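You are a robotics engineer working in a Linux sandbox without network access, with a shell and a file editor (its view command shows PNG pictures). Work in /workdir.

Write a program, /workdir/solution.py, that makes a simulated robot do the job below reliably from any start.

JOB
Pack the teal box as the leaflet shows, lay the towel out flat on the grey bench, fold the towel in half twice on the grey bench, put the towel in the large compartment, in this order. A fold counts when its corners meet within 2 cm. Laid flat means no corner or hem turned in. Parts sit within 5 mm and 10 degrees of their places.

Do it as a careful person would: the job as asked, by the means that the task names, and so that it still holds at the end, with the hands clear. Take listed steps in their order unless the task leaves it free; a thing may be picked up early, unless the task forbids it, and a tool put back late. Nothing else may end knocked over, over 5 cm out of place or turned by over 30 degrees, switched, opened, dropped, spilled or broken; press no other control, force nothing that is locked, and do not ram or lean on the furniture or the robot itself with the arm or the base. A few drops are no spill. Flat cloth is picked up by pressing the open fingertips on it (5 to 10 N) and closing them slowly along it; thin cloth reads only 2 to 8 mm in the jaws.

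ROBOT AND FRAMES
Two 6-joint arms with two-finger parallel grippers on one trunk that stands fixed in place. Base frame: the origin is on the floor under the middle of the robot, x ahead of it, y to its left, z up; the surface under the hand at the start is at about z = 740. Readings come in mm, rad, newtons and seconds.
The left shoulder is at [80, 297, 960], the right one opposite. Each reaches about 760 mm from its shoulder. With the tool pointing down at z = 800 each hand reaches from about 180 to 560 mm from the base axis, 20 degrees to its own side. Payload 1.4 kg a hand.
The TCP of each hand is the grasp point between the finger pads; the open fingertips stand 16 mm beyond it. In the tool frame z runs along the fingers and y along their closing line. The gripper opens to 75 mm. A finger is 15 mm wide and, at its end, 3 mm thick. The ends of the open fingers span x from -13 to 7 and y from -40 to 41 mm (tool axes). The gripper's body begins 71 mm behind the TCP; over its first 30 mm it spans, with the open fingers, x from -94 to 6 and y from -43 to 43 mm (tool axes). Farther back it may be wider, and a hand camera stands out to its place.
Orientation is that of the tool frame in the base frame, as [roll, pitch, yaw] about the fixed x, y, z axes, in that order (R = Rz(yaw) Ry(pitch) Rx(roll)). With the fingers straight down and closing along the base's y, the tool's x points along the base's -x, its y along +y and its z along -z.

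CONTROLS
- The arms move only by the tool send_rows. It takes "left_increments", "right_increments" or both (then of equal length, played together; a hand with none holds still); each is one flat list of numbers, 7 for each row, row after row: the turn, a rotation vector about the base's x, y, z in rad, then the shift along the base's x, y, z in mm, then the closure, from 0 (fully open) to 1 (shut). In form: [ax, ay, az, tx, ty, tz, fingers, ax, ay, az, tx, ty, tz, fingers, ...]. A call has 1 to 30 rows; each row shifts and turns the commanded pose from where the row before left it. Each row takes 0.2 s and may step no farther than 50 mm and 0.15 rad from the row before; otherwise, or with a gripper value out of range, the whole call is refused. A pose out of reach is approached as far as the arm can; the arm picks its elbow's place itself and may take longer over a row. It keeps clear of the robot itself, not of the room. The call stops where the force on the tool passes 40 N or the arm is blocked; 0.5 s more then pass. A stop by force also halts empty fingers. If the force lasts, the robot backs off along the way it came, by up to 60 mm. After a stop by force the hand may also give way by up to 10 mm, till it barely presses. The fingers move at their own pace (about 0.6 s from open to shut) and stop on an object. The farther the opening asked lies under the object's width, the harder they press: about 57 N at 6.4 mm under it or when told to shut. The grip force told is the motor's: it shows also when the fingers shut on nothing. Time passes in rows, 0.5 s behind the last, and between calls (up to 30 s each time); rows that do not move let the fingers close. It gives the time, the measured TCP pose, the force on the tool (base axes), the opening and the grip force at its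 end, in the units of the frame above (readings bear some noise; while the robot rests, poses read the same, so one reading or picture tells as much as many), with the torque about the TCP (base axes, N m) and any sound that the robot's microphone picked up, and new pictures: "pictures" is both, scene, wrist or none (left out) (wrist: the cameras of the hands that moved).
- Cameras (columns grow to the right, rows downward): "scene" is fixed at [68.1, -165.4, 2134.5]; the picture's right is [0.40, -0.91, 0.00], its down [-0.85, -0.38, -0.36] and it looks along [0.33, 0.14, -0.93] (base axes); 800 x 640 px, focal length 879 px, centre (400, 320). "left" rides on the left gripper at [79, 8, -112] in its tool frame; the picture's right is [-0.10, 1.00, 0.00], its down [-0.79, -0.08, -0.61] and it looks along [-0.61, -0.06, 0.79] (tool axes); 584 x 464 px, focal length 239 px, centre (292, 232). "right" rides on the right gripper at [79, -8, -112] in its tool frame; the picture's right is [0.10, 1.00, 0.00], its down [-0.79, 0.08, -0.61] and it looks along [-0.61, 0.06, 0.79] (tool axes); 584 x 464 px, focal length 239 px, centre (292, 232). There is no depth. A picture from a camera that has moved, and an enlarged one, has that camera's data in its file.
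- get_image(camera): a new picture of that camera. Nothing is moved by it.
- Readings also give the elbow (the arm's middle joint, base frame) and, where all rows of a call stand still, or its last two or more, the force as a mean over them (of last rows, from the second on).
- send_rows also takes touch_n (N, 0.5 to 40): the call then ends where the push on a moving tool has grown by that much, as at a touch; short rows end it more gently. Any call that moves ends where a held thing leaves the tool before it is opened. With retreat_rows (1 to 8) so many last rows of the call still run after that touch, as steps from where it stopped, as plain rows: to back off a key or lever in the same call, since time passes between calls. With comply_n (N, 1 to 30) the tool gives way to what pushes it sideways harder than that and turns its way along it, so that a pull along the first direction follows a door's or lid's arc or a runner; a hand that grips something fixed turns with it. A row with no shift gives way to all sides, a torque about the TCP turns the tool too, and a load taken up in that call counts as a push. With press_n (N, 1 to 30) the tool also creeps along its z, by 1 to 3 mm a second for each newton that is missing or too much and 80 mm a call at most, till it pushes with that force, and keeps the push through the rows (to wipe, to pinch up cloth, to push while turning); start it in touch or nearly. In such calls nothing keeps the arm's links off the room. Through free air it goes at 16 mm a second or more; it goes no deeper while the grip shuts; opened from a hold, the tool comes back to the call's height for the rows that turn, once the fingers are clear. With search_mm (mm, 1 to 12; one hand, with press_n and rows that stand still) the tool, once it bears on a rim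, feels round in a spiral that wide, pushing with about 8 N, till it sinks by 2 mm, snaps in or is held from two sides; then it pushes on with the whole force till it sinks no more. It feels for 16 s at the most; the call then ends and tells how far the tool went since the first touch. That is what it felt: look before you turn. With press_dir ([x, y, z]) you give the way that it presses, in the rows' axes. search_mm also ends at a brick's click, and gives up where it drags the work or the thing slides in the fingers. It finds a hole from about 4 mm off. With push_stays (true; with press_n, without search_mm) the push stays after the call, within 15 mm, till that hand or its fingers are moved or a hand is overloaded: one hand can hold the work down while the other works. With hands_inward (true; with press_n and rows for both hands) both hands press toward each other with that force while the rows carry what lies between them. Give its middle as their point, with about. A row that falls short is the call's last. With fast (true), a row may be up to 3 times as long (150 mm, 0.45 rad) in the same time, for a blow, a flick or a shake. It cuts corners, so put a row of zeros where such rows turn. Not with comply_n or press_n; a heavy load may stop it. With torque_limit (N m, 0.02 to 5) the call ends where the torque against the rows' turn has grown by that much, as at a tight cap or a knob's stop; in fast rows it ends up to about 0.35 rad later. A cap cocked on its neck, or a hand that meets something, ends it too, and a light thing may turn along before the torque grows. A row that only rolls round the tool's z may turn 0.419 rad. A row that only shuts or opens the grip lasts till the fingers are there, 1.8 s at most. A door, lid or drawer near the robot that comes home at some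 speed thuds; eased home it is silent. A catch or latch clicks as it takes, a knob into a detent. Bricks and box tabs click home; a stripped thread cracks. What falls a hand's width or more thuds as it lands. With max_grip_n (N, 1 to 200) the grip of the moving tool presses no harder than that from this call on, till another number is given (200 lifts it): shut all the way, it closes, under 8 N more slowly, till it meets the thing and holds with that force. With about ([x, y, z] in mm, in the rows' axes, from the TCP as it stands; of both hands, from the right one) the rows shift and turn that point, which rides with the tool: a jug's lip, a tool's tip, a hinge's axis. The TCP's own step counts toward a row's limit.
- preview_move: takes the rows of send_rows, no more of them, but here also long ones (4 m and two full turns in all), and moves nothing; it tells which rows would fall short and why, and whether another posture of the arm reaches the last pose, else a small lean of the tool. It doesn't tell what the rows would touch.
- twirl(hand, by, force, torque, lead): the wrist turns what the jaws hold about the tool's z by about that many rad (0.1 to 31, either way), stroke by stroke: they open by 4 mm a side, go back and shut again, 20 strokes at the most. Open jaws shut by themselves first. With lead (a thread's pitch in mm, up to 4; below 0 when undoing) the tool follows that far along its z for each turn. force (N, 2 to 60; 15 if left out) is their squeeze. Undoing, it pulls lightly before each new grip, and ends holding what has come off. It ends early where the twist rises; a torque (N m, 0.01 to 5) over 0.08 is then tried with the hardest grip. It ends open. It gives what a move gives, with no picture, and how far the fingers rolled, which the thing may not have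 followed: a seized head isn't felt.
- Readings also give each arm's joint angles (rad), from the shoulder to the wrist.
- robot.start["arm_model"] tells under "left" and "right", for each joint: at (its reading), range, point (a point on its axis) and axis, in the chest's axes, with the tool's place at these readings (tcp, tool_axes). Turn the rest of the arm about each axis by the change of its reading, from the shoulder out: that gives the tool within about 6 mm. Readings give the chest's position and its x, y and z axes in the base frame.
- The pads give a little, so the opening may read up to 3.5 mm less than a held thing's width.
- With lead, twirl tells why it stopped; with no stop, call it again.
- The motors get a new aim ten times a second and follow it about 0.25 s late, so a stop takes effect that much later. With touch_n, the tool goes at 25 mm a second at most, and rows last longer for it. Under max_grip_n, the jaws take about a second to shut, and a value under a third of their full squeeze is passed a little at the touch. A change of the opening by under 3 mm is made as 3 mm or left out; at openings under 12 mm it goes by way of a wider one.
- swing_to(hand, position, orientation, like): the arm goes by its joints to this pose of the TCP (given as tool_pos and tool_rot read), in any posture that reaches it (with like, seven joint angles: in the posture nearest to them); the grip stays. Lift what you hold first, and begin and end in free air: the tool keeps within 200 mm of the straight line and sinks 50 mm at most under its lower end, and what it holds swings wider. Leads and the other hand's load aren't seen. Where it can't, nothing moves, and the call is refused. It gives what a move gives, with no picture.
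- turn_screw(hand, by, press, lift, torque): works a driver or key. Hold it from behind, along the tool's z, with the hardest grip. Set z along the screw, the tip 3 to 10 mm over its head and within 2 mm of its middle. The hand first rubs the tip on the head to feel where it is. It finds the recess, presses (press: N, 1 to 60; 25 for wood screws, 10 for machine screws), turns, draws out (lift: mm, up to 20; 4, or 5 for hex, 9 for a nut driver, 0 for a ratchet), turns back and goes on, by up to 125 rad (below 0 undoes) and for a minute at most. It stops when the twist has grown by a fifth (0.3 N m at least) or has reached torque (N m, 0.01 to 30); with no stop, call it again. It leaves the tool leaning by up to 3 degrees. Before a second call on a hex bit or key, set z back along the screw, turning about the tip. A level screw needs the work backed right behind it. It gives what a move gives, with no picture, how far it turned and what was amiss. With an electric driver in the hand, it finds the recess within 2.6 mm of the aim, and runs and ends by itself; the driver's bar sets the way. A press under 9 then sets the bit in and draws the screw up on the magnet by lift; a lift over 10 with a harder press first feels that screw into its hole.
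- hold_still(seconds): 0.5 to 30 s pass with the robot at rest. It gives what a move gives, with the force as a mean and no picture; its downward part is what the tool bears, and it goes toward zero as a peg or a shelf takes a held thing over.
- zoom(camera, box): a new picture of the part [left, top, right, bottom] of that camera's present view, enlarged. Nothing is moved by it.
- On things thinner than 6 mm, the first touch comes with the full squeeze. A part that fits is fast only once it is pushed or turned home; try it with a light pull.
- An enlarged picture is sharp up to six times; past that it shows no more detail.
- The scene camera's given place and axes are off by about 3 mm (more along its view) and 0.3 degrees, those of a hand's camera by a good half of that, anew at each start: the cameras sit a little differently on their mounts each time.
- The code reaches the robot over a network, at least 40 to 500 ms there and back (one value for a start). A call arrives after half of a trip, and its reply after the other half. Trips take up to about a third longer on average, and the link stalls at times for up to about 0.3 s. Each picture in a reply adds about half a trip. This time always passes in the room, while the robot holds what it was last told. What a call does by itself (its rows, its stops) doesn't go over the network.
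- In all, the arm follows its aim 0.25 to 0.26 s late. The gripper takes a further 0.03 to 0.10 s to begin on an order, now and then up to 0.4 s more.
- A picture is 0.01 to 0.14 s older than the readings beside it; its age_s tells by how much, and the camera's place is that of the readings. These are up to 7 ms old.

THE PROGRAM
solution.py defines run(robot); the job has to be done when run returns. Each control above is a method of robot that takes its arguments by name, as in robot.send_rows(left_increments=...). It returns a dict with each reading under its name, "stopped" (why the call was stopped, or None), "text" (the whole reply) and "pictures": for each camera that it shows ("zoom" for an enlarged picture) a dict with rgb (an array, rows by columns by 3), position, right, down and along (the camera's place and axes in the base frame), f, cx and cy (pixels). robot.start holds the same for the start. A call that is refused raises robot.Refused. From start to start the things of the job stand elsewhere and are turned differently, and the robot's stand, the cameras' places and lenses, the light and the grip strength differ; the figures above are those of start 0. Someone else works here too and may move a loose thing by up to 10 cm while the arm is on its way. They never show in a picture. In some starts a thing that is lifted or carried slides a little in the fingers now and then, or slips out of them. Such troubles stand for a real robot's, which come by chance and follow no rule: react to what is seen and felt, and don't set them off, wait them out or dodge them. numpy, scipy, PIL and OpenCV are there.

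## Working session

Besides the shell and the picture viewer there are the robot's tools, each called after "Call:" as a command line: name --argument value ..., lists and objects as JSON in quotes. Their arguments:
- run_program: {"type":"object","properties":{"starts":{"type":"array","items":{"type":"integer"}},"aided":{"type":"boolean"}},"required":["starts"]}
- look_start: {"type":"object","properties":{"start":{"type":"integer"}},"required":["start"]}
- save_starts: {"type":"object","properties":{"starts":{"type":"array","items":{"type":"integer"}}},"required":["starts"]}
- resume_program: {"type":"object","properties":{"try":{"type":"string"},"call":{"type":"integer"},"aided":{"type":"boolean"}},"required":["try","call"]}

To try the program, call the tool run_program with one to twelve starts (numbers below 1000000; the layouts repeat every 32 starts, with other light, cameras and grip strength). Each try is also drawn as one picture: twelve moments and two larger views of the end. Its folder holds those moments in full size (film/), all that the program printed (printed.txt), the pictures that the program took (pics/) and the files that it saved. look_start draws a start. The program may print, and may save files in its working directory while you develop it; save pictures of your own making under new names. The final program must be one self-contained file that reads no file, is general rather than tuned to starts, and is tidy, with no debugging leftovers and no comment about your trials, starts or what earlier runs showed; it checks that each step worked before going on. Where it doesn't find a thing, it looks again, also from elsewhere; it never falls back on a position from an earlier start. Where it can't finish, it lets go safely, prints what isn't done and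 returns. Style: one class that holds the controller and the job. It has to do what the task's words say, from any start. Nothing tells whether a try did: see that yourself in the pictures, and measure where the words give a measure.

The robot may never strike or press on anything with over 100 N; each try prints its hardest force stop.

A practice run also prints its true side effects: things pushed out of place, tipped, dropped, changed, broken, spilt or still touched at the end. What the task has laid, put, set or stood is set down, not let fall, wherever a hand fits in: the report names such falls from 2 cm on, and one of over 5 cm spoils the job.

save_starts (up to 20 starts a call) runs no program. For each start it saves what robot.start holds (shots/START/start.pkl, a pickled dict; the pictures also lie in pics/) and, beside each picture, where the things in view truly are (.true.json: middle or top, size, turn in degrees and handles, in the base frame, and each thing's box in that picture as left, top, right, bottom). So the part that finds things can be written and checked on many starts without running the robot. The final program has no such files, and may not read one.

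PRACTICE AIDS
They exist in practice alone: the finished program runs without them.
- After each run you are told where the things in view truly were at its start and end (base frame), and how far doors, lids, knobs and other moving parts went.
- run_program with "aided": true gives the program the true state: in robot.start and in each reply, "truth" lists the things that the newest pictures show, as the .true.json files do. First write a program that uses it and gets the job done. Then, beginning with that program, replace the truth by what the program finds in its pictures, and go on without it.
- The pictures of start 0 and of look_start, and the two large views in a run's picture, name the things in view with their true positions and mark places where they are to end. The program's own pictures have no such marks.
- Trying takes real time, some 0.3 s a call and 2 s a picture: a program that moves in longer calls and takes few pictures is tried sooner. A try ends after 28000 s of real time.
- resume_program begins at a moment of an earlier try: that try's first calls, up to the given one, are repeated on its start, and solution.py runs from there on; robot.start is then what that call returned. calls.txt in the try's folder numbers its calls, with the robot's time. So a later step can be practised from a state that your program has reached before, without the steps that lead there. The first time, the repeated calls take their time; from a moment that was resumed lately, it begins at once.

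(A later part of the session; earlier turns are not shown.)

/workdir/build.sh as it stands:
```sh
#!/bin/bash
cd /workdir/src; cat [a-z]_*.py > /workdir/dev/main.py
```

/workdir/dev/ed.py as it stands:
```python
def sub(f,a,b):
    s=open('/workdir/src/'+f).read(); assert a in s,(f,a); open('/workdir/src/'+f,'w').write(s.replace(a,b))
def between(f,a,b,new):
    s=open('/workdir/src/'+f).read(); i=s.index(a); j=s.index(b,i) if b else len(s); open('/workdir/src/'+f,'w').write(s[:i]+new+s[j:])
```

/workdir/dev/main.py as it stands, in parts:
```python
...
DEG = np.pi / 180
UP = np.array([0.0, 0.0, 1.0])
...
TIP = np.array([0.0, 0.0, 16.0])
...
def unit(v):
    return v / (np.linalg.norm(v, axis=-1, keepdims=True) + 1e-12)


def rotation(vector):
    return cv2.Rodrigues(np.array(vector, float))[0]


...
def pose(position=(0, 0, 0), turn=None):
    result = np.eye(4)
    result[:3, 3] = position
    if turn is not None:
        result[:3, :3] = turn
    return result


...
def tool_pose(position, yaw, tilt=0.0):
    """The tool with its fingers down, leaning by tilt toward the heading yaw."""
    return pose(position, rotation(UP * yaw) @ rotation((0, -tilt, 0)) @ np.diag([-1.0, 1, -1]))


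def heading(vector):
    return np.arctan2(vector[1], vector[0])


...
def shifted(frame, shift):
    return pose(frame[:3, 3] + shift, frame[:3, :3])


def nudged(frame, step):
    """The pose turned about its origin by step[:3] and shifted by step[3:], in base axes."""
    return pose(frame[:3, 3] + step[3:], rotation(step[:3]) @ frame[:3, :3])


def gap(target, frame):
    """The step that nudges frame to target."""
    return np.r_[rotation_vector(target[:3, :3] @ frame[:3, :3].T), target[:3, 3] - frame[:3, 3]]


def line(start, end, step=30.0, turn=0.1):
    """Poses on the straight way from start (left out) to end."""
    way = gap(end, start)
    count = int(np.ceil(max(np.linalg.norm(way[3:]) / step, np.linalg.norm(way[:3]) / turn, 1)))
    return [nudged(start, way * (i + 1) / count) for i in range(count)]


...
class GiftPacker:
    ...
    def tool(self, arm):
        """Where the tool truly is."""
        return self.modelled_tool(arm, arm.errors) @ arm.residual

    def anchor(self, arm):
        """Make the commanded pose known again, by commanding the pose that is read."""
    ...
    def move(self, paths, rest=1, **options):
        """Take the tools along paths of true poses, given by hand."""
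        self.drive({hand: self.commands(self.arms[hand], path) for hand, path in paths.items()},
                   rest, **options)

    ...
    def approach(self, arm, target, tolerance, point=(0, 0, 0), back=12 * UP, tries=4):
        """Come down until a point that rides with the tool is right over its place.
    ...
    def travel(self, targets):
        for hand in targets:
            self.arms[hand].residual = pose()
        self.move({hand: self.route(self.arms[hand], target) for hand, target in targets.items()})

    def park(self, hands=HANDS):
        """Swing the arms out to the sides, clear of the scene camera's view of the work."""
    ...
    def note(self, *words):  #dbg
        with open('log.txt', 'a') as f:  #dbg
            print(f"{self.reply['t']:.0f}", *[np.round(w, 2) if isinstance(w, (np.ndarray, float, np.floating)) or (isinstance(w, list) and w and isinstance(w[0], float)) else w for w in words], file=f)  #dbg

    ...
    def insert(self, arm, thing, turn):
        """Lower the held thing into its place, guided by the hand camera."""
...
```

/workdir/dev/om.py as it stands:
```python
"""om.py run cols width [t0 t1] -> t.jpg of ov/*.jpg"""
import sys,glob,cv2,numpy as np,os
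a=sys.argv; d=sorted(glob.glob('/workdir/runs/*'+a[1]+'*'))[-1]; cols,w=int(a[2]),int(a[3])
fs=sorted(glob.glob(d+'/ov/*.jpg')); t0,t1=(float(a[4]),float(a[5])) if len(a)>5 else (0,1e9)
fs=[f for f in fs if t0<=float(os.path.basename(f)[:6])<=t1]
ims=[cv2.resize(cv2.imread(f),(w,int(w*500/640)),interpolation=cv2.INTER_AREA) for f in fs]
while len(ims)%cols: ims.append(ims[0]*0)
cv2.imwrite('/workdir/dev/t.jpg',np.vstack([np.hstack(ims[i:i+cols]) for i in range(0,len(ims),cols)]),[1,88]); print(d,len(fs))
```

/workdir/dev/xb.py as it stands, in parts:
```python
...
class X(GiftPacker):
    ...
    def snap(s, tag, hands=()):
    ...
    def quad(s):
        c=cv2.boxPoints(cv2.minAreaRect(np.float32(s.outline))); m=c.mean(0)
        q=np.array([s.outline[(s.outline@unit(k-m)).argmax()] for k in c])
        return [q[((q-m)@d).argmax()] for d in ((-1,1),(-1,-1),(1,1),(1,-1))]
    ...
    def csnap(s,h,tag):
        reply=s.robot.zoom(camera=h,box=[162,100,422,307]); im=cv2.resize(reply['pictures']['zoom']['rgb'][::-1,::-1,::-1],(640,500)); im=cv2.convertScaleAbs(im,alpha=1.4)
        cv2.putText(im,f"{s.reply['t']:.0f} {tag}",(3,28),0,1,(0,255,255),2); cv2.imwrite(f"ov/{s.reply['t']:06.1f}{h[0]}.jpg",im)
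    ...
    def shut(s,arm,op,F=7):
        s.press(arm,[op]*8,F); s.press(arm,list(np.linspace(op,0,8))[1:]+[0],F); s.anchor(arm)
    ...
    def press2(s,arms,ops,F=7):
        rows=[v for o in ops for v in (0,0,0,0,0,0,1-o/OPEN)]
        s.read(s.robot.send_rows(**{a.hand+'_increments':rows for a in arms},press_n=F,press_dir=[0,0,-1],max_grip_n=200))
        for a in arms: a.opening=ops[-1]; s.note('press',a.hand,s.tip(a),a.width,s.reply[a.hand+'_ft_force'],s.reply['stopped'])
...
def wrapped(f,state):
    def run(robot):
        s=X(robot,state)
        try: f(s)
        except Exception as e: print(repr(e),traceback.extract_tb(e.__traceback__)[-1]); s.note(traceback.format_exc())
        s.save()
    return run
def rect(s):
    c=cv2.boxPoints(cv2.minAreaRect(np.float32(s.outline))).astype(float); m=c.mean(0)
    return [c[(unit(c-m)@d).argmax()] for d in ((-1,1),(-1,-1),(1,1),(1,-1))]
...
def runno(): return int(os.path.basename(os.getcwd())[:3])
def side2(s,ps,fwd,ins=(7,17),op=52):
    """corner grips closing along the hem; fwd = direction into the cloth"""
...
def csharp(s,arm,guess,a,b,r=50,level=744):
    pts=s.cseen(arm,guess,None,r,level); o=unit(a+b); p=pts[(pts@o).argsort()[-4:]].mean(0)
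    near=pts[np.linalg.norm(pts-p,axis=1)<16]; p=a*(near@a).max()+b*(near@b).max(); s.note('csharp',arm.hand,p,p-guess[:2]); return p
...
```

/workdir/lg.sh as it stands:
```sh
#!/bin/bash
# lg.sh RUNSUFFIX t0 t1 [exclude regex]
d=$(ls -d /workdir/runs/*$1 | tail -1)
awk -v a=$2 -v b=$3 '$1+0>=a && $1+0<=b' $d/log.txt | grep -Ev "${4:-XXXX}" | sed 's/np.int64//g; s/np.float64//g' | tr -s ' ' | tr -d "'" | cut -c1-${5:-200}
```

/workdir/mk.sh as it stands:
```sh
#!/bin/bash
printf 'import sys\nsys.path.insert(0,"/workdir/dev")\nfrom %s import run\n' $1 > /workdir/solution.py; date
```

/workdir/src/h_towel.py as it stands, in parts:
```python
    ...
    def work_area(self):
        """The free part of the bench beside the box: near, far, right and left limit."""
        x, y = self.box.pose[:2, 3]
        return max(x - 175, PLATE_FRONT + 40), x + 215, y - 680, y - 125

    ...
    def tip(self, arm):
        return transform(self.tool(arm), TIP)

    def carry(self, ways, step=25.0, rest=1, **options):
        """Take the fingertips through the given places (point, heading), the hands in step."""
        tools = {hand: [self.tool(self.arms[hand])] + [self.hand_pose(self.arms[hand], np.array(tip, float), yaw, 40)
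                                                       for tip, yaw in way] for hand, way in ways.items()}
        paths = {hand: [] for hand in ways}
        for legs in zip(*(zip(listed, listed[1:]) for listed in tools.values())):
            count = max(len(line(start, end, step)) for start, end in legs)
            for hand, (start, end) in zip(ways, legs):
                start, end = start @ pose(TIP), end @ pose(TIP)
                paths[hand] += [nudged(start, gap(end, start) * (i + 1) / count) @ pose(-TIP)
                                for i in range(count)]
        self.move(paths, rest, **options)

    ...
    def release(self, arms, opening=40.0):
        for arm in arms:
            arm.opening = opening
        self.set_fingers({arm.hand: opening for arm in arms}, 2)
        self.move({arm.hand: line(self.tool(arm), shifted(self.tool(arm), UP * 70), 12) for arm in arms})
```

View /workdir/dev/t.jpg

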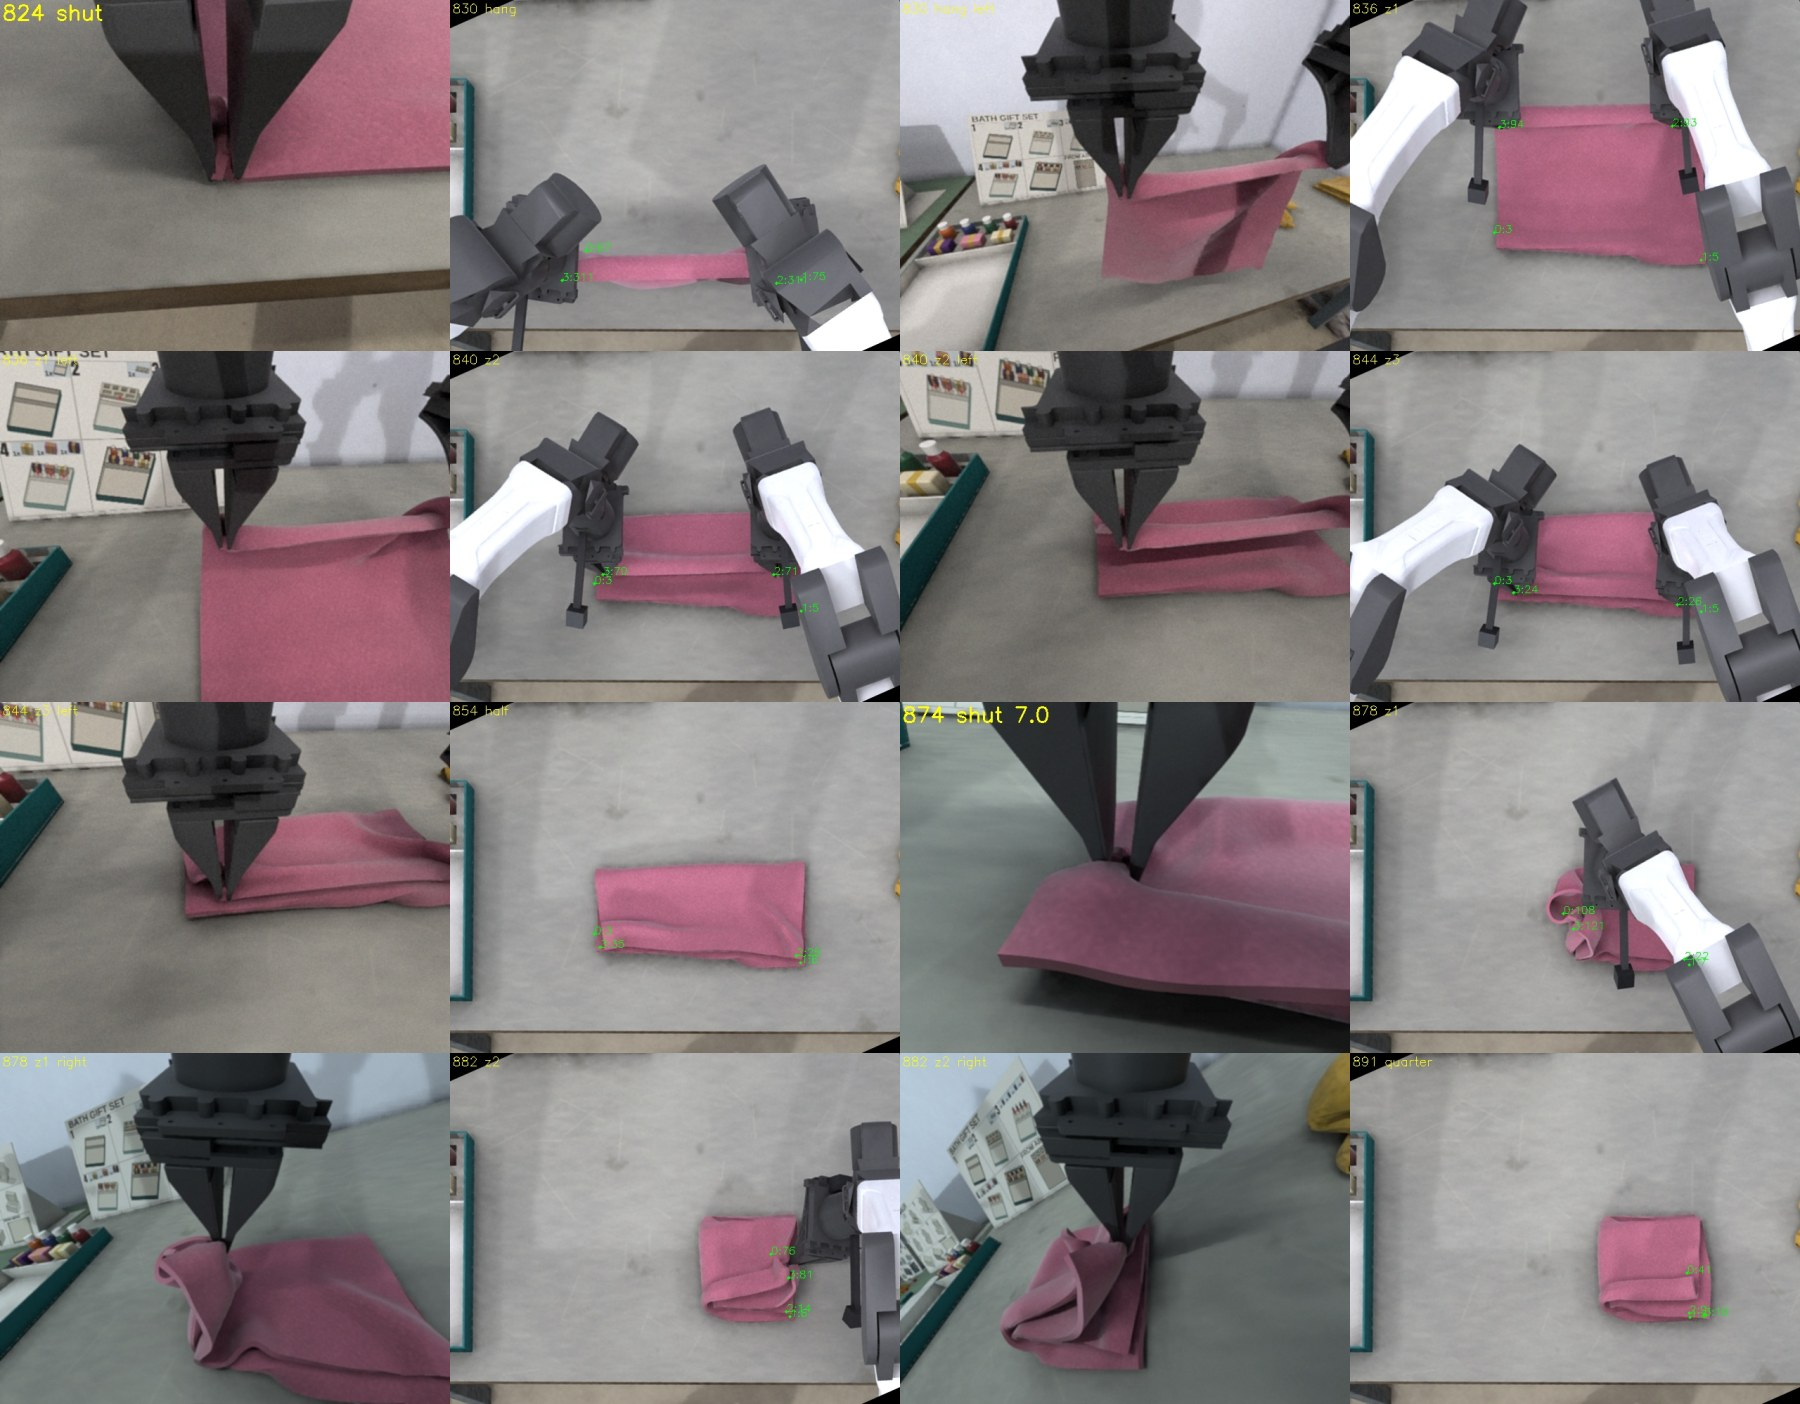

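```bash
cd /workdir; python - <<'E'
import sys; sys.path.insert(0,'dev')
from ed import *
sub('h_towel.py',"def carry(self, ways, step=25.0, rest=1, **options):","def carry(self, ways, step=25.0, rest=1, free=40, **options):")
sub('h_towel.py',"np.array(tip, float), yaw, 40)","np.array(tip, float), yaw, free)")
E
./build.sh
cat >> dev/xb.py <<'E'
def PP(tip,yaw,tilt=0,u=None,lean=0):
    R=tool_pose(tip,yaw,tilt*DEG)[:3,:3]
    if u is not None: R=rotation(np.r_[-u[1],u[0],0]*lean*DEG)@R
    return pose(tip,R)@pose(-TIP)
def follow(s,ways,step=12):
    paths={h:[] for h in ways}; T={h:[s.tool(s.arms[h])]+w for h,w in ways.items()}
    for legs in zip(*(zip(l,l[1:]) for l in T.values())):
        n=max(len(line(a,b,step)) for a,b in legs)
        for h,(a,b) in zip(ways,legs):
            a,b=a@pose(TIP),b@pose(TIP); paths[h]+=[nudged(a,gap(b,a)*(i+1)/n)@pose(-TIP) for i in range(n)]
    s.move(paths)
def fold2(s,lean=35,a=24,op=48):
    R=s.arms['right']; q=s.rect(); s.note(q); p=(q[0]+q[2])/2; e=(q[1]+q[3])/2; u=unit(e-p); yaw=heading(u)+np.pi/2
    R.opening=op; target=PP(np.r_[p+u*(op/2-10),743],yaw,20)
    s.travel({'right':shifted(target,UP*50)}); s.approach(R,shifted(target,UP*20),3,tries=2)
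    s.shut(R,op); s.csnap('right',f'shut {R.width}')
    g=s.tip(R)[:2]; t=e-u*a
    go=lambda ways: s.follow({'right':[PP(np.r_[g+(t-g)*b,z],yaw,ti,u,le) for b,z,le,ti in ways]})
    go([(.07,772,0,20),(.3,815,lean*.3,20),(.5,830,lean*.6,15),(.8,812,lean*.9,10),(1,775,lean,5)]); s.snap('z2',['right']); s.note('tip',s.tip(R),t)
    s.release([R],40); s.park(); s.snap('quarter')
X.follow,X.fold2=follow,fold2
E
cat > dev/x10.py <<'E'
from xb import *
S=(('left',1),('right',-1))
def flip(s):
    A=L,R=s.arms['left'],s.arms['right']; q=s.quad(); op=44
    u=unit(q[2]+q[3]-q[0]-q[1]); lat=np.array([-u[1],u[0]]); T=[]; Y=[heading(-k*lat) for h,k in S]
    for a,p,(h,k),y in zip(A,q,S,Y): a.opening=op; T.append(PP(np.r_[p+u*(op/2-9)-k*lat*14,743],y,10))
    s.travel({a.hand:shifted(t,UP*50) for a,t in zip(A,T)})
    for a,p,(h,k),t in zip(A,q,S,T):
        p2=s.csharp(a,p,-u,k*lat); s.approach(a,shifted(t,np.r_[p2-p,12]),3.0,tries=2)
    s.press2(A,[op]*8); s.press2(A,list(np.linspace(op,0,8))[1:]+[0])
    for a in A: s.anchor(a)
    s.csnap('left','shut')
    G=[s.tip(a)[:2]+k*lat*8 for a,(h,k) in zip(A,S)]; Ts=[c-u*30-k*lat*(14-6) for c,(h,k) in zip(q[2:],S)]
    go=lambda ways: s.follow({h:[PP(np.r_[g+(t-g)*b,z],y,15,u,le) for b,z,le in ways] for (h,k),g,t,y in zip(S,G,Ts,Y)})
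    go([(.07,772,0),(.3,815,0),(.5,830,0),(.8,805,-10)]); s.snap('z1',['left'])
    cs=[s.csharp(a,c,u,k*lat,30) for a,(h,k),c in zip(A,S,q[2:])]
    Ts=[c-u*30-k*lat*(14-4) for c,(h,k) in zip(cs,S)]
    go([(1,768,-15)]); s.snap('z2',['left']); s.note('tips',s.tip(L),s.tip(R))
    s.release([L,R],36); s.park(); s.snap('half')
def zlay(s):
    L,R=s.arms['left'],s.arms['right']; n,fa,r,l=s.work_area(); my=(r+l)/2-20; ex,ey=np.eye(2)
    q=s.quad(); s.side2(q[:2],ex,(3,15),46); x0=n+60; d0=np.linalg.norm(s.tip(L)-s.tip(R)); d=d0+24
    gs=[s.tip(a)[:2] for a in (L,R)]
    s.carry({h:[((*g,790),0),((x0+90,my+k*d/2,950),0),((x0,my+k*d/2,1040),0),((x0-85,my+k*d/2,1030),0)] for (h,k),g in zip(S,gs)},free=10); s.robot.hold_still(seconds=1.5); s.snap('hang')
    s.carry({h:[((x0-85,my+k*d/2,1015),0),((x0+30,my+k*d/2,975),0),((x0+130,my+k*d/2,915),0),((x0+215,my+k*d/2,830),0)] for h,k in S},15,free=0); s.snap('z1')
    s.carry({h:[((x0+150,my+k*d/2,835),0),((x0+90,my+k*d/2,812),0)] for h,k in S},15,free=0); s.snap('z2',['left'])
    cs=[s.csharp(s.arms[h],np.array([x0+10,my+k*150]),-ex,k*ey,55) for h,k in S]; m=np.mean(cs,0); lat=unit(cs[0]-cs[1]); fw=np.array([lat[1],-lat[0]]); d=d0+14
    s.carry({h:[((*(m+k*lat*d/2+fw*a),z),heading(fw)) for a,z in ((45,792),(8,778),(4,760))] for h,k in S},6,free=0); s.snap('z3',['left'])
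    s.note('tips',s.tip(L),s.tip(R),d0)
    s.release([L,R],30); s.park(); s.snap('half')
def f(s):
    (flip if runno()%2==0 else zlay)(s); s.fold2()
run=wrapped(f,'025_start0/st_795.pkl')
E
./mk.sh x10
```

```text
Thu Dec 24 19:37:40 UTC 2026
```

Call:
resume_program --try "025_start0" --call 390 --aided true

```text
start 0: the program ran to its end; ended at 890 s after 39 calls; force stops 0; side effects: none; picture: runs/030_start0/film.png
truly, at the start (base frame, mm): foam inlay middle [635.0, 134.0, 750.0], turned 85.0 degrees; orange lotion bottle middle [376.0, 214.0, 772.0], turned 136.0 degrees; blue lotion bottle middle [534.0, 235.0, 772.0], turned -24.0 degrees; green lotion bottle middle [272.0, 22.0, 772.0], turned -104.0 degrees; red lotion bottle middle [483.0, 174.0, 772.0], turned 137.0 degrees; purple wrapped soap middle [333.0, 145.0, 762.0], turned 62.0 degrees; pink wrapped soap middle [491.0, 114.0, 762.0], turned 138.0 degrees; cream wrapped soap middle [290.0, 210.0, 762.0], turned 22.0 degrees; towel middle [428.0, -43.0, 762.0], its own corners [[413.0, 33.0, 766.0], [473.0, -33.0, 743.0], [455.0, 34.0, 743.0], [333.0, -156.0, 744.0]], 27% lying open; grey bench top [595.0, -230.0, 740.0], turned -90.0 degrees; large compartment top [392.0, 380.0, 744.0], turned -90.0 degrees; teal box middle [440.0, 380.0, 758.0], turned -90.0 degrees; pink sample box middle [445.0, 605.0, 748.0], turned 0.0 degrees; white mailer right inner wall middle [310.0, 621.0, 741.0], turned to 0.0 degrees (shut 90.0, open 0.0)
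truly, at the end (base frame, mm): foam inlay middle [538.0, 378.0, 754.0], turned -90.0 degrees; orange lotion bottle middle [559.0, 448.0, 776.0], turned 106.0 degrees; blue lotion bottle middle [560.0, 403.0, 776.0], turned -8.0 degrees; green lotion bottle middle [558.0, 354.0, 776.0], turned 15.0 degrees; red lotion bottle middle [558.0, 308.0, 776.0], turned -177.0 degrees; purple wrapped soap middle [516.0, 441.0, 766.0], turned 90.0 degrees; pink wrapped soap middle [517.0, 378.0, 766.0], turned 90.0 degrees; cream wrapped soap middle [516.0, 315.0, 766.0], turned 90.0 degrees; towel middle [495.0, -114.0, 752.0], its own corners [[578.0, -188.0, 752.0], [552.0, -165.0, 742.0], [556.0, -169.0, 746.0], [579.0, -195.0, 743.0]], 30% lying open; grey bench top [595.0, -230.0, 740.0], turned -90.0 degrees; large compartment top [390.0, 379.0, 744.0], turned -90.0 degrees; white mailer right inner wall middle [310.0, 621.0, 741.0], turned to 0.0 degrees (shut 90.0, open 0.0); white mailer right wall top middle [310.0, 655.0, 741.0], turned to 0.0 degrees (shut 90.0, open 0.0); white mailer right outer wall middle [310.0, 690.0, 741.0], turned to -0.0 degrees (shut 90.0, open 0.0); white mailer right back ear middle [396.0, 700.0, 741.0], turned to 0.0 degrees (shut 90.0, open 0.0); pink sample box middle [445.0, 605.0, 748.0], turned 0.0 degrees
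truly, parts that move: white mailer right inner wall turns from 90 (shut) to 0 (open) degrees: 0 at the start, 0 to 0 on the way, 0 at the end; white mailer right front ear turns from 90 (shut) to 0 (open) degrees: -0 at the start, -0 to -0 on the way, -0 at the end; white mailer right wall top turns from 90 (shut) to 0 (open) degrees: 0 at the start, 0 to 0 on the way, 0 at the end; white mailer right outer wall turns from 90 (shut) to 0 (open) degrees: -0 at the start, -0 to -0 on the way, -0 at the end; white mailer front wall turns from 90 (shut) to 0 (open) degrees: 0 at the start, 0 to 0 on the way, 0 at the end; white mailer right back ear turns from 90 (shut) to 0 (open) degrees: 0 at the start, 0 to 0 on the way, 0 at the end
```

Call:
resume_program --try "025_start0" --call 390 --aided true

```text
start 0: the program ran to its end; ended at 900 s after 42 calls; force stops 0; side effects: none; picture: runs/031_start0/film.png
truly, at the start (base frame, mm): foam inlay middle [635.0, 134.0, 750.0], turned 85.0 degrees; orange lotion bottle middle [376.0, 214.0, 772.0], turned 136.0 degrees; blue lotion bottle middle [534.0, 235.0, 772.0], turned -24.0 degrees; green lotion bottle middle [272.0, 22.0, 772.0], turned -104.0 degrees; red lotion bottle middle [483.0, 174.0, 772.0], turned 137.0 degrees; purple wrapped soap middle [333.0, 145.0, 762.0], turned 62.0 degrees; pink wrapped soap middle [491.0, 114.0, 762.0], turned 138.0 degrees; cream wrapped soap middle [290.0, 210.0, 762.0], turned 22.0 degrees; towel middle [428.0, -43.0, 762.0], its own corners [[413.0, 33.0, 766.0], [473.0, -33.0, 743.0], [455.0, 34.0, 743.0], [333.0, -156.0, 744.0]], 27% lying open; grey bench top [595.0, -230.0, 740.0], turned -90.0 degrees; large compartment top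 [392.0, 380.0, 744.0], turned -90.0 degrees; teal box middle [440.0, 380.0, 758.0], turned -90.0 degrees; pink sample box middle [445.0, 605.0, 748.0], turned 0.0 degrees; white mailer right inner wall middle [310.0, 621.0, 741.0], turned to 0.0 degrees (shut 90.0, open 0.0)
truly, at the end (base frame, mm): foam inlay middle [538.0, 378.0, 754.0], turned -90.0 degrees; orange lotion bottle middle [559.0, 448.0, 776.0], turned 106.0 degrees; blue lotion bottle middle [560.0, 403.0, 776.0], turned -8.0 degrees; green lotion bottle middle [558.0, 354.0, 776.0], turned 15.0 degrees; red lotion bottle middle [558.0, 308.0, 776.0], turned -177.0 degrees; purple wrapped soap middle [516.0, 441.0, 766.0], turned 90.0 degrees; pink wrapped soap middle [517.0, 378.0, 766.0], turned 90.0 degrees; cream wrapped soap middle [516.0, 315.0, 766.0], turned 90.0 degrees; towel middle [422.0, -37.0, 746.0], its own corners [[353.0, 113.0, 744.0], [350.0, -185.0, 749.0], [351.0, -178.0, 758.0], [357.0, 113.0, 751.0]], 50% lying open; grey bench top [595.0, -230.0, 740.0], turned -90.0 degrees; large compartment top [390.0, 379.0, 744.0], turned -90.0 degrees; white mailer right inner wall middle [310.0, 621.0, 741.0], turned to 0.0 degrees (shut 90.0, open 0.0); white mailer right wall top middle [310.0, 655.0, 741.0], turned to 0.0 degrees (shut 90.0, open 0.0); white mailer right outer wall middle [310.0, 690.0, 741.0], turned to -0.0 degrees (shut 90.0, open 0.0); white mailer right back ear middle [396.0, 700.0, 741.0], turned to 0.0 degrees (shut 90.0, open 0.0); pink sample box middle [445.0, 605.0, 748.0], turned 0.0 degrees
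truly, parts that move: white mailer right inner wall turns from 90 (shut) to 0 (open) degrees: 0 at the start, 0 to 0 on the way, 0 at the end; white mailer right front ear turns from 90 (shut) to 0 (open) degrees: -0 at the start, -0 to -0 on the way, -0 at the end; white mailer right wall top turns from 90 (shut) to 0 (open) degrees: 0 at the start, 0 to 0 on the way, 0 at the end; white mailer right outer wall turns from 90 (shut) to 0 (open) degrees: -0 at the start, -0 to -0 on the way, -0 at the end; white mailer front wall turns from 90 (shut) to 0 (open) degrees: 0 at the start, 0 to 0 on the way, 0 at the end; white mailer right back ear turns from 90 (shut) to 0 (open) degrees: 0 at the start, 0 to 0 on the way, 0 at the end
```

```bash
cd /workdir; for r in 030 031; do ./lg.sh ${r}_start0 0 9999 'approach' 250; python dev/om.py $r 6 330; cp dev/t.jpg dev/t$r.jpg; done; python -c "
import cv2,numpy as np
cv2.imwrite('dev/t.jpg',np.vstack([cv2.imread(f'dev/t{r}.jpg') for r in ('030','031')]))"
```

```text
804 csharp left [272.4 118.8] [-3.9 -0.6]
806 csharp right [ 266.1 -172.5] [-2.2 -1.9]
811 press left [283.7 105.5 743.9] 44.4 [-1. 0.5 9.3] None
811 press right [ 279.5 -159.3 743.1] 44.1 [-2.6 -0.2 10.9] None
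823 press left [291.1 102.8 744.1] 6.3 [1.2 1. 8.4] None
823 press right [ 289.5 -158.8 743. ] 5.2 [-1.9 0.4 8.9] None
831 TOWEL z1 [[559.0, 124.0, 743.0], [558.0, -173.0, 747.0], [477.0, -171.0, 804.0], [475.0, 124.0, 803.0]] 0.54 819.0 34084
831 csharp left [557.7 119.3] [2.4 2.9]
831 csharp right [ 553.2 -184. ] [-0.1 -3.4]
834 TOWEL z2 [[559.0, 124.0, 743.0], [558.0, -173.0, 747.0], [525.0, -172.0, 768.0], [525.0, 124.0, 767.0]] 0.51 783.0 33957
834 tips [522.6 106.3 767.8] [ 520.9 -168.2 768.4]
845 TOWEL half [[559.0, 124.0, 743.0], [559.0, -173.0, 745.0], [559.0, -178.0, 764.0], [567.0, 114.0, 754.0]] 0.52 764.0 44729
845 [array([414.8, 118.6]), array([ 410.6, -185.2]), array([567.5, 116.4]), array([ 563.2, -187.3])]
862 press right [474.4 84.9 749.6] 47.9 [-0.1 2. 7.2] None
872 press right [484.9 90.1 748.7] 8.8 [-4.7 -3.2 8. ] None
880 TOWEL z2 [[557.0, -104.0, 766.0], [552.0, -165.0, 743.0], [556.0, -169.0, 750.0], [568.0, -119.0, 783.0]] 0.23 803.0 20616
880 tip [ 485.9 -163.3 773.5] [ 487.2 -162.2]
889 TOWEL quarter [[578.0, -188.0, 752.0], [552.0, -165.0, 742.0], [556.0, -169.0, 746.0], [579.0, -195.0, 743.0]] 0.3 773.0 27038
/workdir/runs/030_start0 10
802 csharp left [272.3 119.4] [-4. 0.]
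804 csharp right [ 266.3 -172.6] [-2. -2.]
809 press left [274.5 106.1 743.2] 45.5 [-0.5 1.5 8.4] None
809 press right [ 268.4 -157.1 741.5] 46.2 [-0.3 -1. 9.9] None
822 press left [275.8 95. 742.8] 6.3 [-1.1 -0.2 8.2] None
822 press right [ 270.2 -147.2 742. ] 7.0 [-2. 1.5 7.7] None
830 TOWEL hang [[315.0, 99.0, 785.0], [272.0, -192.0, 789.0], [233.0, -168.0, 1040.0], [235.0, 79.0, 1032.0]] 0.18 1053.0 10711
839 TOWEL z1 [[348.0, 108.0, 744.0], [351.0, -189.0, 748.0], [534.0, -162.0, 842.0], [531.0, 79.0, 831.0]] 0.74 853.0 69548
842 TOWEL z2 [[349.0, 108.0, 744.0], [352.0, -190.0, 748.0], [413.0, -163.0, 817.0], [409.0, 78.0, 808.0]] 0.56 823.0 40033
842 csharp left [344.3 102.9] [14. 3.]
842 csharp right [ 345.3 -197.1] [15. 3.]
847 TOWEL z3 [[349.0, 108.0, 744.0], [352.0, -190.0, 748.0], [357.0, -161.0, 771.0], [354.0, 80.0, 763.0]] 0.51 777.0 29656
847 tips [351. 72.2 761.8] [ 351.1 -168.6 761.4] 239.11
856 TOWEL half [[348.0, 108.0, 744.0], [352.0, -189.0, 749.0], [352.0, -181.0, 761.0], [352.0, 104.0, 755.0]] 0.51 761.0 44953
856 [array([340. , 102.3]), array([ 342. , -197.7]), array([494.3, 103.4]), array([ 496.4, -196.6])]
870 press right [421.6 93.1 753.5] 48.3 [0.7 1.6 0.8] None
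883 press right [429.3 101. 745.1] 0.0 [-2.2 -1.4 8.2] None
890 TOWEL z2 [[353.0, 113.0, 744.0], [350.0, -185.0, 749.0], [351.0, -178.0, 758.0], [357.0, 113.0, 751.0]] 0.5 759.0 44190
890 tip [ 418.1 -173.6 775.7] [ 419. -173.1]
899 TOWEL quarter [[353.0, 113.0, 744.0], [350.0, -185.0, 749.0], [351.0, -178.0, 758.0], [357.0, 113.0, 751.0]] 0.5 759.0 44980
/workdir/runs/031_start0 11
```

View /workdir/dev/t.jpg

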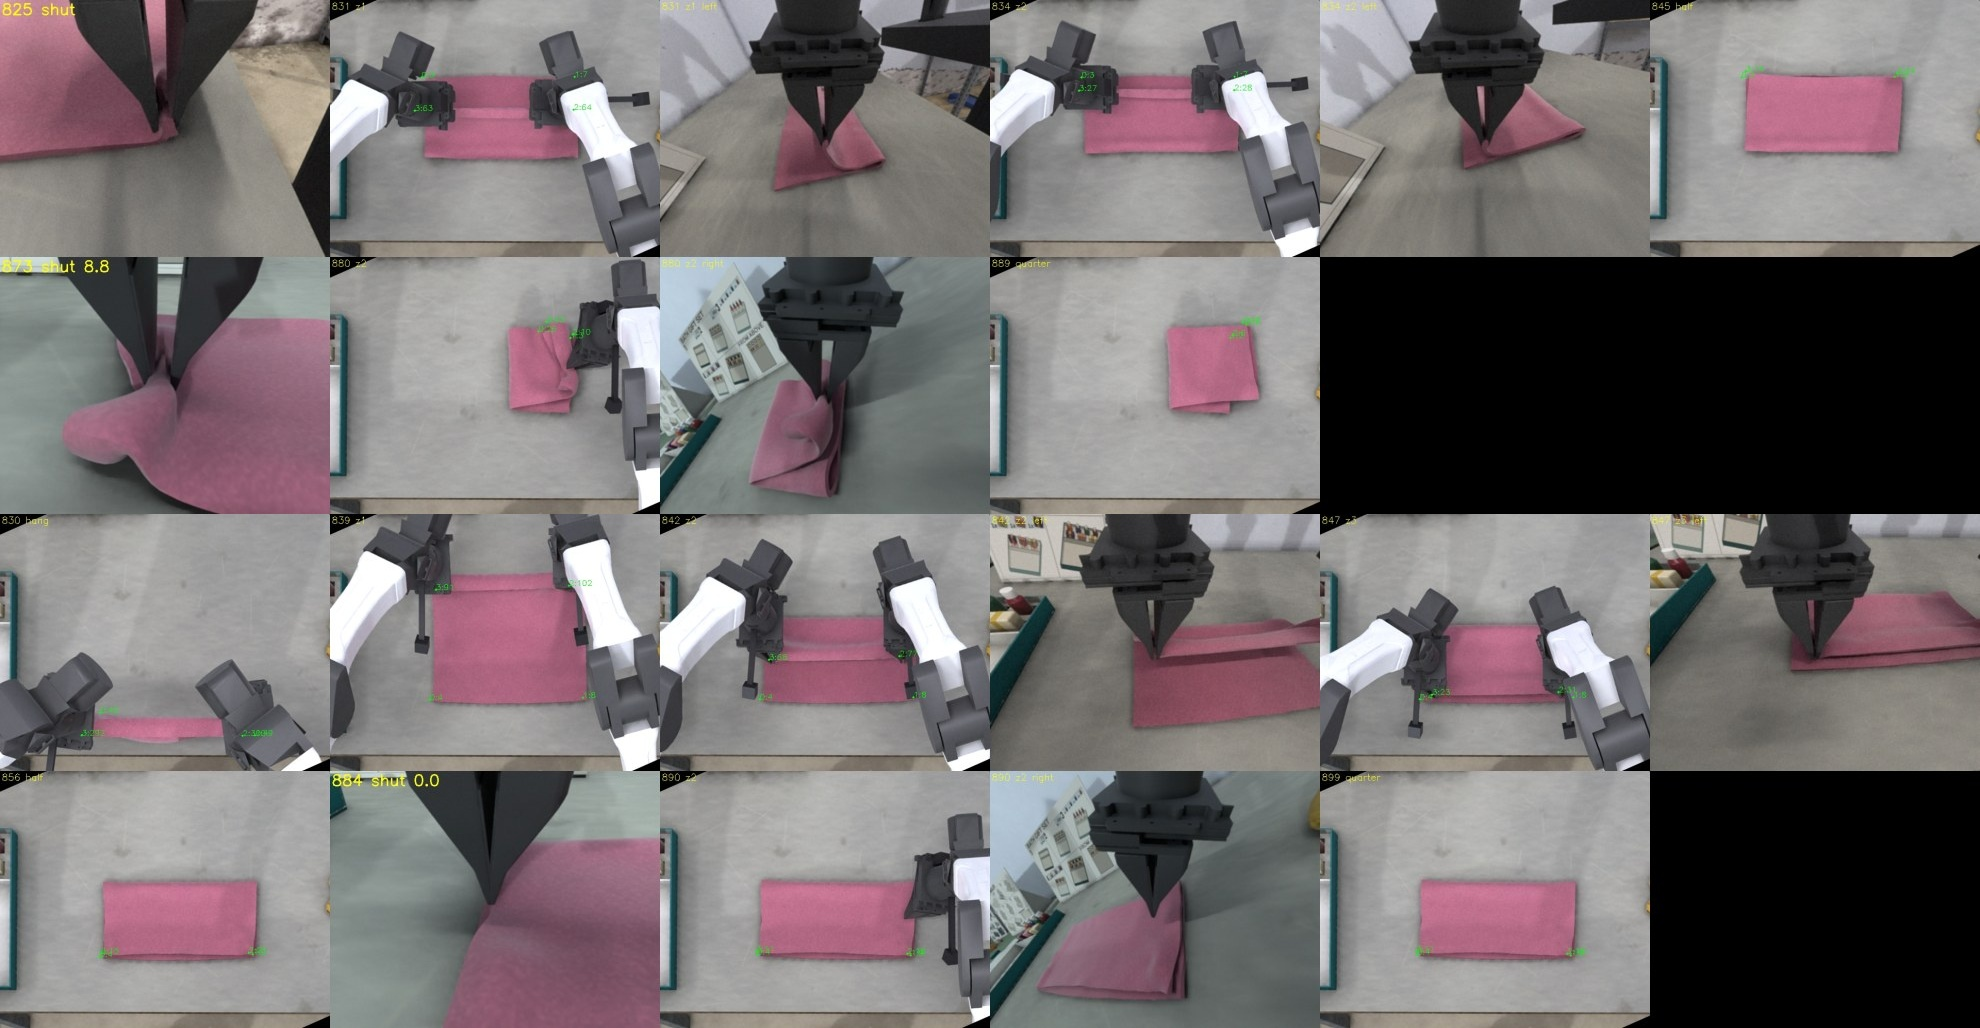

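```bash
cd /workdir; grep -n -B1 -A1 zoom runs/030_start0/calls.txt | tail -22 | cut -c1-110; ls runs/030_start0/*.pkl; cat src/f_see.py
```

```text
401-401 825.2 s swing_to
402:402 825.4 s zoom
403-403 830.6 s send_rows
404:404 830.7 s zoom
405-405 831.1 s get_image
--
408-408 833.9 s send_rows
409:409 834.1 s zoom
410-410 834.4 s get_image
--
413-413 845.0 s send_rows
414:414 845.2 s zoom
415-415 852.1 s send_rows
--
421-421 873.2 s swing_to
422:422 873.4 s zoom
423-423 880.0 s send_rows
424:424 880.1 s zoom
425-425 880.5 s get_image
--
428-428 889.2 s send_rows
429:429 889.4 s zoom
runs/030_start0/st_831.pkl
runs/030_start0/st_834.pkl
runs/030_start0/st_845.pkl
runs/030_start0/st_880.pkl
runs/030_start0/st_889.pkl
runs/030_start0/state.pkl

    # ------------------------------------------------------------ seeing

    def scene_view(self, points=None):
        """A picture of the scene camera, enlarged so that it just holds the points."""
        if points is None:
            view = self.scene = make_view(self.robot.get_image(camera='scene')['pictures']['scene'])
        else:
            pixels, whole = project(self.scene, points), self.scene.size
            size = whole * np.clip(((pixels.max(0) - pixels.min(0)) / whole).max(), 1 / 6, 1)
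            low = np.clip((pixels.max(0) + pixels.min(0) - size) / 2, 0, whole - size)
            reply = self.robot.zoom(camera='scene', box=[round(v) for v in (*low, *(low + size))])
            view = make_view(reply['pictures']['zoom'], self.scene.gains)
        view.pose[2, 3] += self.scene_lift
        return view

    def known(self, but=None):
        return [thing for thing in self.things.values() if thing.pose is not None and thing is not but]

    def relocate(self, thing, frame):
        """Note a thing's new pose; what is seated in it goes along."""
        for other in self.known(thing):
            if other.seated and thing in (self.box, self.inlay):
                other.pose = frame @ np.linalg.inv(thing.pose) @ other.pose
        thing.pose = frame

    def support(self, x, y):
        """The level that a part rests on at this place, or None off the bench."""
        local = transform(np.linalg.inv(self.box.pose), (x, y, BENCH))
        if local[1] > BOX_SIZE[1] / 2 + 60 or not PLATE_FRONT - 30 < x < self.box.pose[0, 3] + 430:
            return None
        if (np.abs(local[:2]) > np.array(BOX_SIZE[:2]) / 2).any():
            return BENCH
        return BENCH + FLOOR + SIZES['inlay'][2] * (self.inlay.seated and local[0] > DIVIDER_X)

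    def track(self, view, thing, frame, doubt, tries=1):
        """Fit a thing near the given pose; returns the share of its edges found, and its pose."""
        blocks = [block for other in self.known(thing) for block in solid_blocks(other)]
        reach = np.clip(8 * view.focal / np.linalg.norm(frame[:3, 3] - view.pose[:3, 3]), 5, 14)
        fit = register(view, [new_thing(thing.name, thing.kind, frame)], [doubt], blocks=blocks,
                       reach=reach, tries=tries)
        self.note('track', thing.name, fit.counts[0], fit.shares[0], fit.poses[0][:3, 3], gap(fit.poses[0], frame)[3:])  #dbg
        return fit.shares[0] * (fit.counts[0] >= 25), fit.poses[0]

    def sightings(self, view, thing):
        """Fits of a thing in a picture: where it was, then where it may have got to."""
        if thing.pose is not None:
            yield self.track(view, thing, thing.pose, spread(0.01, 2, 2, 0.01))
        if thing.kind == 'box':
            score, frame = detect_box(view)
        elif thing.kind == 'inlay':
            score, frame = max((detect_inlay(view, BENCH + lift) for lift in (0, BOX_SIZE[2])),
                               key=lambda match: match[0])
        else:
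            score, frame = detect_part(view, thing, self.support)
        self.note('find', thing.name, float(score))  #dbg
        if score > (0.4 if thing.kind == 'inlay' else 0.1):
            yield self.track(view, thing, frame, spread(0.01, 5, 4, 0.01), 3)
            if thing is not self.box:
                share, frame = self.track(view, thing, frame, spread(15, 8, 6, 10), 25)
                yield share - 0.15, frame

    def find(self, view, thing):
        """Look for a thing in a picture, and note its pose if it is there."""
        best, found = 0.4 if thing.kind in ('box', 'inlay') else 0.55, None
        for share, frame in self.sightings(view, thing):
            if share > best:
                best, found = share + 0.05, frame
            if best > 0.85:
                break
        if found is not None and thing.pose is None:
            thing.pose = found
        elif found is not None:
            self.relocate(thing, found)
        return found is not None

    def confirm(self, view, thing):
        """Whether the picture shows a thing in its place."""
        if thing is self.box or not (thing is self.inlay or self.inlay.seated):
            return False
        share, frame = self.track(view, thing, self.goal(thing), spread(0.01, 1, 1, 0.01))
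        if share > (0.5 if thing.seated else 0.8):
            thing.pose, thing.seated = frame, True
        return share > (0.5 if thing.seated else 0.8)

    def find_box(self):
        """Find the box, and by its size in the picture how high the scene camera truly is."""
        if not self.find(self.scene_view(), self.box):
            raise Setback('the teal box is not in sight')
        view = self.scene_view(transform(self.box.pose, block_corners((0, 0, 20), (200, 150, 30))))
        share, frame = self.track(view, self.box, self.box.pose, spread(0.01, 1, 6, 6), 4)
        if share > 0.7:
            self.scene_lift += BENCH - frame[2, 3]
            self.box.pose = shifted(frame, UP * (BENCH - frame[2, 3]))
            self.scene_view()

    def survey(self):
        """With the arms aside, find where everything is now."""
        self.park()
        if self.box.pose is None:
            self.find_box()
        area = block_corners((65, -200, 30), (255, 320, 30))
        view = self.scene_view(transform(self.box.pose, area))
        lost = []
        for thing in self.things.values():
            if not self.confirm(view, thing) and not self.find(view, thing):
                lost += [] if thing.seated else [thing]
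            elif thing.seated:
                thing.seated = self.is_seated(thing)
        if lost:
            whole = self.scene_view()
            lost = [thing for thing in lost if not self.find(whole, thing)]
        if self.box in lost:
            raise Setback('the teal box is not in sight')
        for thing in lost:
            thing.pose = None
        self.cloth = cloth_map(view, 'towel', self.known())
        self.ground |= footprint(np.vstack([
            transform(frame, block_corners(centre, half)) for thing in self.known()
            for frame, centre, half in solid_blocks(thing)]))

    def camera(self, arm, errors):
        return self.modelled_tool(arm, errors) @ pose(errors[9:]) @ arm.mount

    def hand_view(self, arm):
        reply = self.robot.get_image(camera=arm.hand)
        view = make_view(reply['pictures'][arm.hand])
        self.truth = reply.get('truth')  #dbg
        view.pose = self.tool(arm) @ pose(arm.errors[9:]) @ arm.mount
        ride(view, hand_blocks(self.tool(arm), arm.width))
        return view

    def look(self, arm, loose=None, learn=False, tries=1):
        """Correct the tool's pose by what its camera sees, and the poses of the loose things.

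        Returns the picture and, for each thing in it, the share of its edges that was found.
        """
        view, loose = self.hand_view(arm), loose or {}
        if arm.held:
            self.see_hold(arm, view)
        view.pose = self.camera(arm, arm.errors)
        slopes = jacobian(lambda errors: self.camera(arm, errors), arm.errors)
        doubt = slopes @ arm.doubt @ slopes.T + spread(0.3, 0.3, 1.0, 0.8)
        things = self.known(arm.held and arm.held.thing)
        spreads = [loose.get(thing.name, spread(0.01, 0.15, 0.4, 0.01) if thing.kind in ('box', 'inlay')
                             else spread(0.3, 1.5, 0.7, 0.5)) for thing in things]
        for tries in (tries, tries + 8):
            fit = register(view, things, spreads, doubt, reach=8 if tries == 1 else 14, tries=tries)
            if (fit.shares > 0.45)[fit.counts >= 25].all():
                break
        shares = {thing.name: share for thing, share, count in zip(things, fit.shares, fit.counts)
                  if count >= 25}
        self.note('look', arm.hand, fit.step / np.r_[DEG, DEG, DEG, 1, 1, 1], {t.name: (int(c), round(float(s), 2)) for t, s, c in zip(things, fit.shares, fit.counts) if c})  #dbg
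        if fit.shares @ fit.counts < max(0.4 * fit.counts.sum(), 50):
            return view, {}
        view.pose = nudged(view.pose, fit.step)
        if learn:
            gain = arm.doubt @ slopes.T @ np.linalg.inv(doubt)
            arm.errors = arm.errors + gain @ fit.step
            arm.doubt = arm.doubt - gain @ (doubt - fit.covariance) @ gain.T
        tool = view.pose @ np.linalg.inv(pose(arm.errors[9:]) @ arm.mount)
        arm.residual = np.linalg.inv(self.modelled_tool(arm, arm.errors)) @ tool
        for thing, frame in zip(things, fit.poses):
            if thing.name in loose and shares.get(thing.name, 0) > 0.3:
                self.relocate(thing, frame)
        if arm.held:
            arm.held.thing.pose = tool @ arm.held.pose
        self.overlay(view, self.known())  #dbg
        return view, shares

    def overlay(self, view, things):  #dbg
        import os, pickle; os.makedirs('ov', exist_ok=True)  #dbg
        name = f"ov/{self.reply['t']:06.1f}"  #dbg
        T = {t['name'].split()[0]: t for t in self.truth or [] if t['name'].endswith(('bottle', 'soap', 'inlay'))}  #dbg
        for a in self.arms.values():  #dbg
            if a.held and a.held.thing.name in T and 'foam' in T and self.inlay.seated:  #dbg
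                h = a.held.thing; self.note('TRUE', h.name, h.pose[:3, 3] - self.inlay.pose[:3, 3] - np.subtract(T[h.name]['centre'], T['foam']['centre']), T[h.name]['centre'][2], T[h.name]['tilt'], np.degrees(np.arccos(abs(h.pose[2, 2]))))  #dbg
        im = cv2.resize(np.uint8(np.clip(view.image[:, :, ::-1] * 1.15, 0, 255)), None, fx=2, fy=2)  #dbg
        for t in things:  #dbg
            blocks = [b for o in things if o is not t for b in solid_blocks(o)] + [(view.pose @ f, c, h) for f, c, h in view.riders[:7]]  #dbg
            for p, d, c in outlines(t, view):  #dbg
                for u in project(view, p[~hidden(p, view.pose[:3, 3], blocks)]):  #dbg
                    if np.abs(u).max() < 2000: cv2.circle(im, tuple(np.int32(u * 32 + 8)), 12, (0, 255, 255), -1, shift=4)  #dbg
        cv2.imwrite(name + '.jpg', im)  #dbg

    @staticmethod
    def holds(arm):
        return arm.held is not None and abs(arm.width - arm.held.width) < 6

    def see_hold(self, arm, view):
        """Measure how the held thing sits in the fingers; it may have slid."""
        held, tool = arm.held, self.tool(arm)
        if not self.holds(arm):
            raise Setback(f'the {held.thing.name} slipped out of the fingers')
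        thing = new_thing(held.thing.name, held.thing.kind, tool @ held.expected)
        blocks = [block for other in self.known(held.thing) for block in solid_blocks(other)]
        fit = register(view, [thing], [held.doubt], blocks=blocks)
        self.note('hold', fit.counts[0], fit.shares[0], gap(fit.poses[0], thing.pose) / np.r_[DEG, DEG, DEG, 1, 1, 1], arm.width)  #dbg
        if fit.shares[0] < 0.6:
            swivel = np.r_[tool[:3, 1], np.cross(tool[:3, 1], thing.pose[:3, 3] - tool[:3, 3])]
            loose = held.doubt + np.outer(swivel, swivel) * (9 * DEG) ** 2 + spread(0, 0, 0, 7)
            slid = register(view, [thing], [loose], blocks=blocks, tries=14)
            self.note('slid?', slid.counts[0], slid.shares[0], gap(slid.poses[0], thing.pose) / np.r_[DEG, DEG, DEG, 1, 1, 1], slid.score, fit.score)  #dbg
            if slid.shares[0] > max(fit.shares[0] + 0.25, 0.55) and slid.score > fit.score + 15:
                fit, held.expected = slid, np.linalg.inv(tool) @ slid.poses[0]
        if fit.shares[0] > 0.4:
            held.pose = np.linalg.inv(tool) @ fit.poses[0]
        thing.pose = tool @ held.pose
        ride(view, [(frame, centre, np.add(half, 1.5)) for frame, centre, half in solid_blocks(thing)])

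    def lookouts(self, arm, spots):
        """Tool poses, in reach and above everything, from which the camera sees one of the spots."""
        found = []
        for spot, turn, tilt in itertools.product(spots, range(-60, 61, 30), (-10, 10, 30, 45)):
            yaw = heading(spot - arm.base) + turn * DEG
            sight = tool_pose((0, 0, 0), yaw, (tilt + 20) * DEG)[:3, 2]
            tool = tool_pose(spot, yaw, tilt * DEG)
            tool = shifted(tool, -270 * sight - tool[:3, :3] @ arm.mount[:3, 3])
            tool[2, 3] = max(tool[2, 3], TRAVEL_HEIGHT + 10)
            if (PLATE_FRONT + 100 < tool[0, 3] < self.box.pose[0, 3] + 150
                    and slack(arm, joints_for(arm, tool)) > 8 * DEG):
                found.append(tool)
        return found

    def calibrate(self, arm, pictures=5):
        """Learn how far the arm's readings are off, from the poses where that is least known."""
        def doubt_at(tool):
            posed = Record(**{**vars(arm), 'q': joints_for(arm, tool), 'command': joints_for(arm, tool)})
            slopes = jacobian(lambda errors: self.camera(posed, errors), arm.errors)
            return np.diag(slopes @ arm.doubt @ slopes.T) @ np.repeat([150 ** 2, 1], 3)

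        def in_sight(tool):
            view = Record(pose=tool @ arm.mount, focal=1.0, centre=np.zeros(2))
            slopes = project(view, marks)
            return np.sum((np.abs(slopes[:, 0]) < 1.1) & (-0.9 < slopes[:, 1]) & (slopes[:, 1] < -0.15)
                          & (np.linalg.norm(marks - view.pose[:3, 3], axis=1) < 450))

        marks = [thing.pose[:3, 3] for thing in self.known() if thing is not self.box]
        marks = np.vstack([marks, transform(self.box.pose, along_outline(
            rectangle(0, 0, *BOX_SIZE), 100)[0])])
        tools = sorted(self.lookouts(arm, marks), key=in_sight, reverse=True)
        tools = [tool for tool in tools if in_sight(tool) >= 0.4 * in_sight(tools[0])]
        learned = 0
        for _ in range(min(pictures + 4, len(tools))):
            choice = np.argmax([doubt_at(tool) for tool in tools]) if learned else 0
            self.travel({arm.hand: tools.pop(choice)})
            learned += bool(self.look(arm, learn=True, tries=(16, 4, 2, 1)[min(learned, 3)])[1])
            self.note('errors', arm.errors / np.r_[[DEG] * 6, [1] * 6], np.sqrt(np.diag(arm.doubt)) / np.r_[[DEG] * 6, [1] * 6])  #dbg
            if learned == pictures:
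                break
        if not learned:
            raise Setback(f'the {arm.hand} hand camera does not find the box')
        self.park()
```

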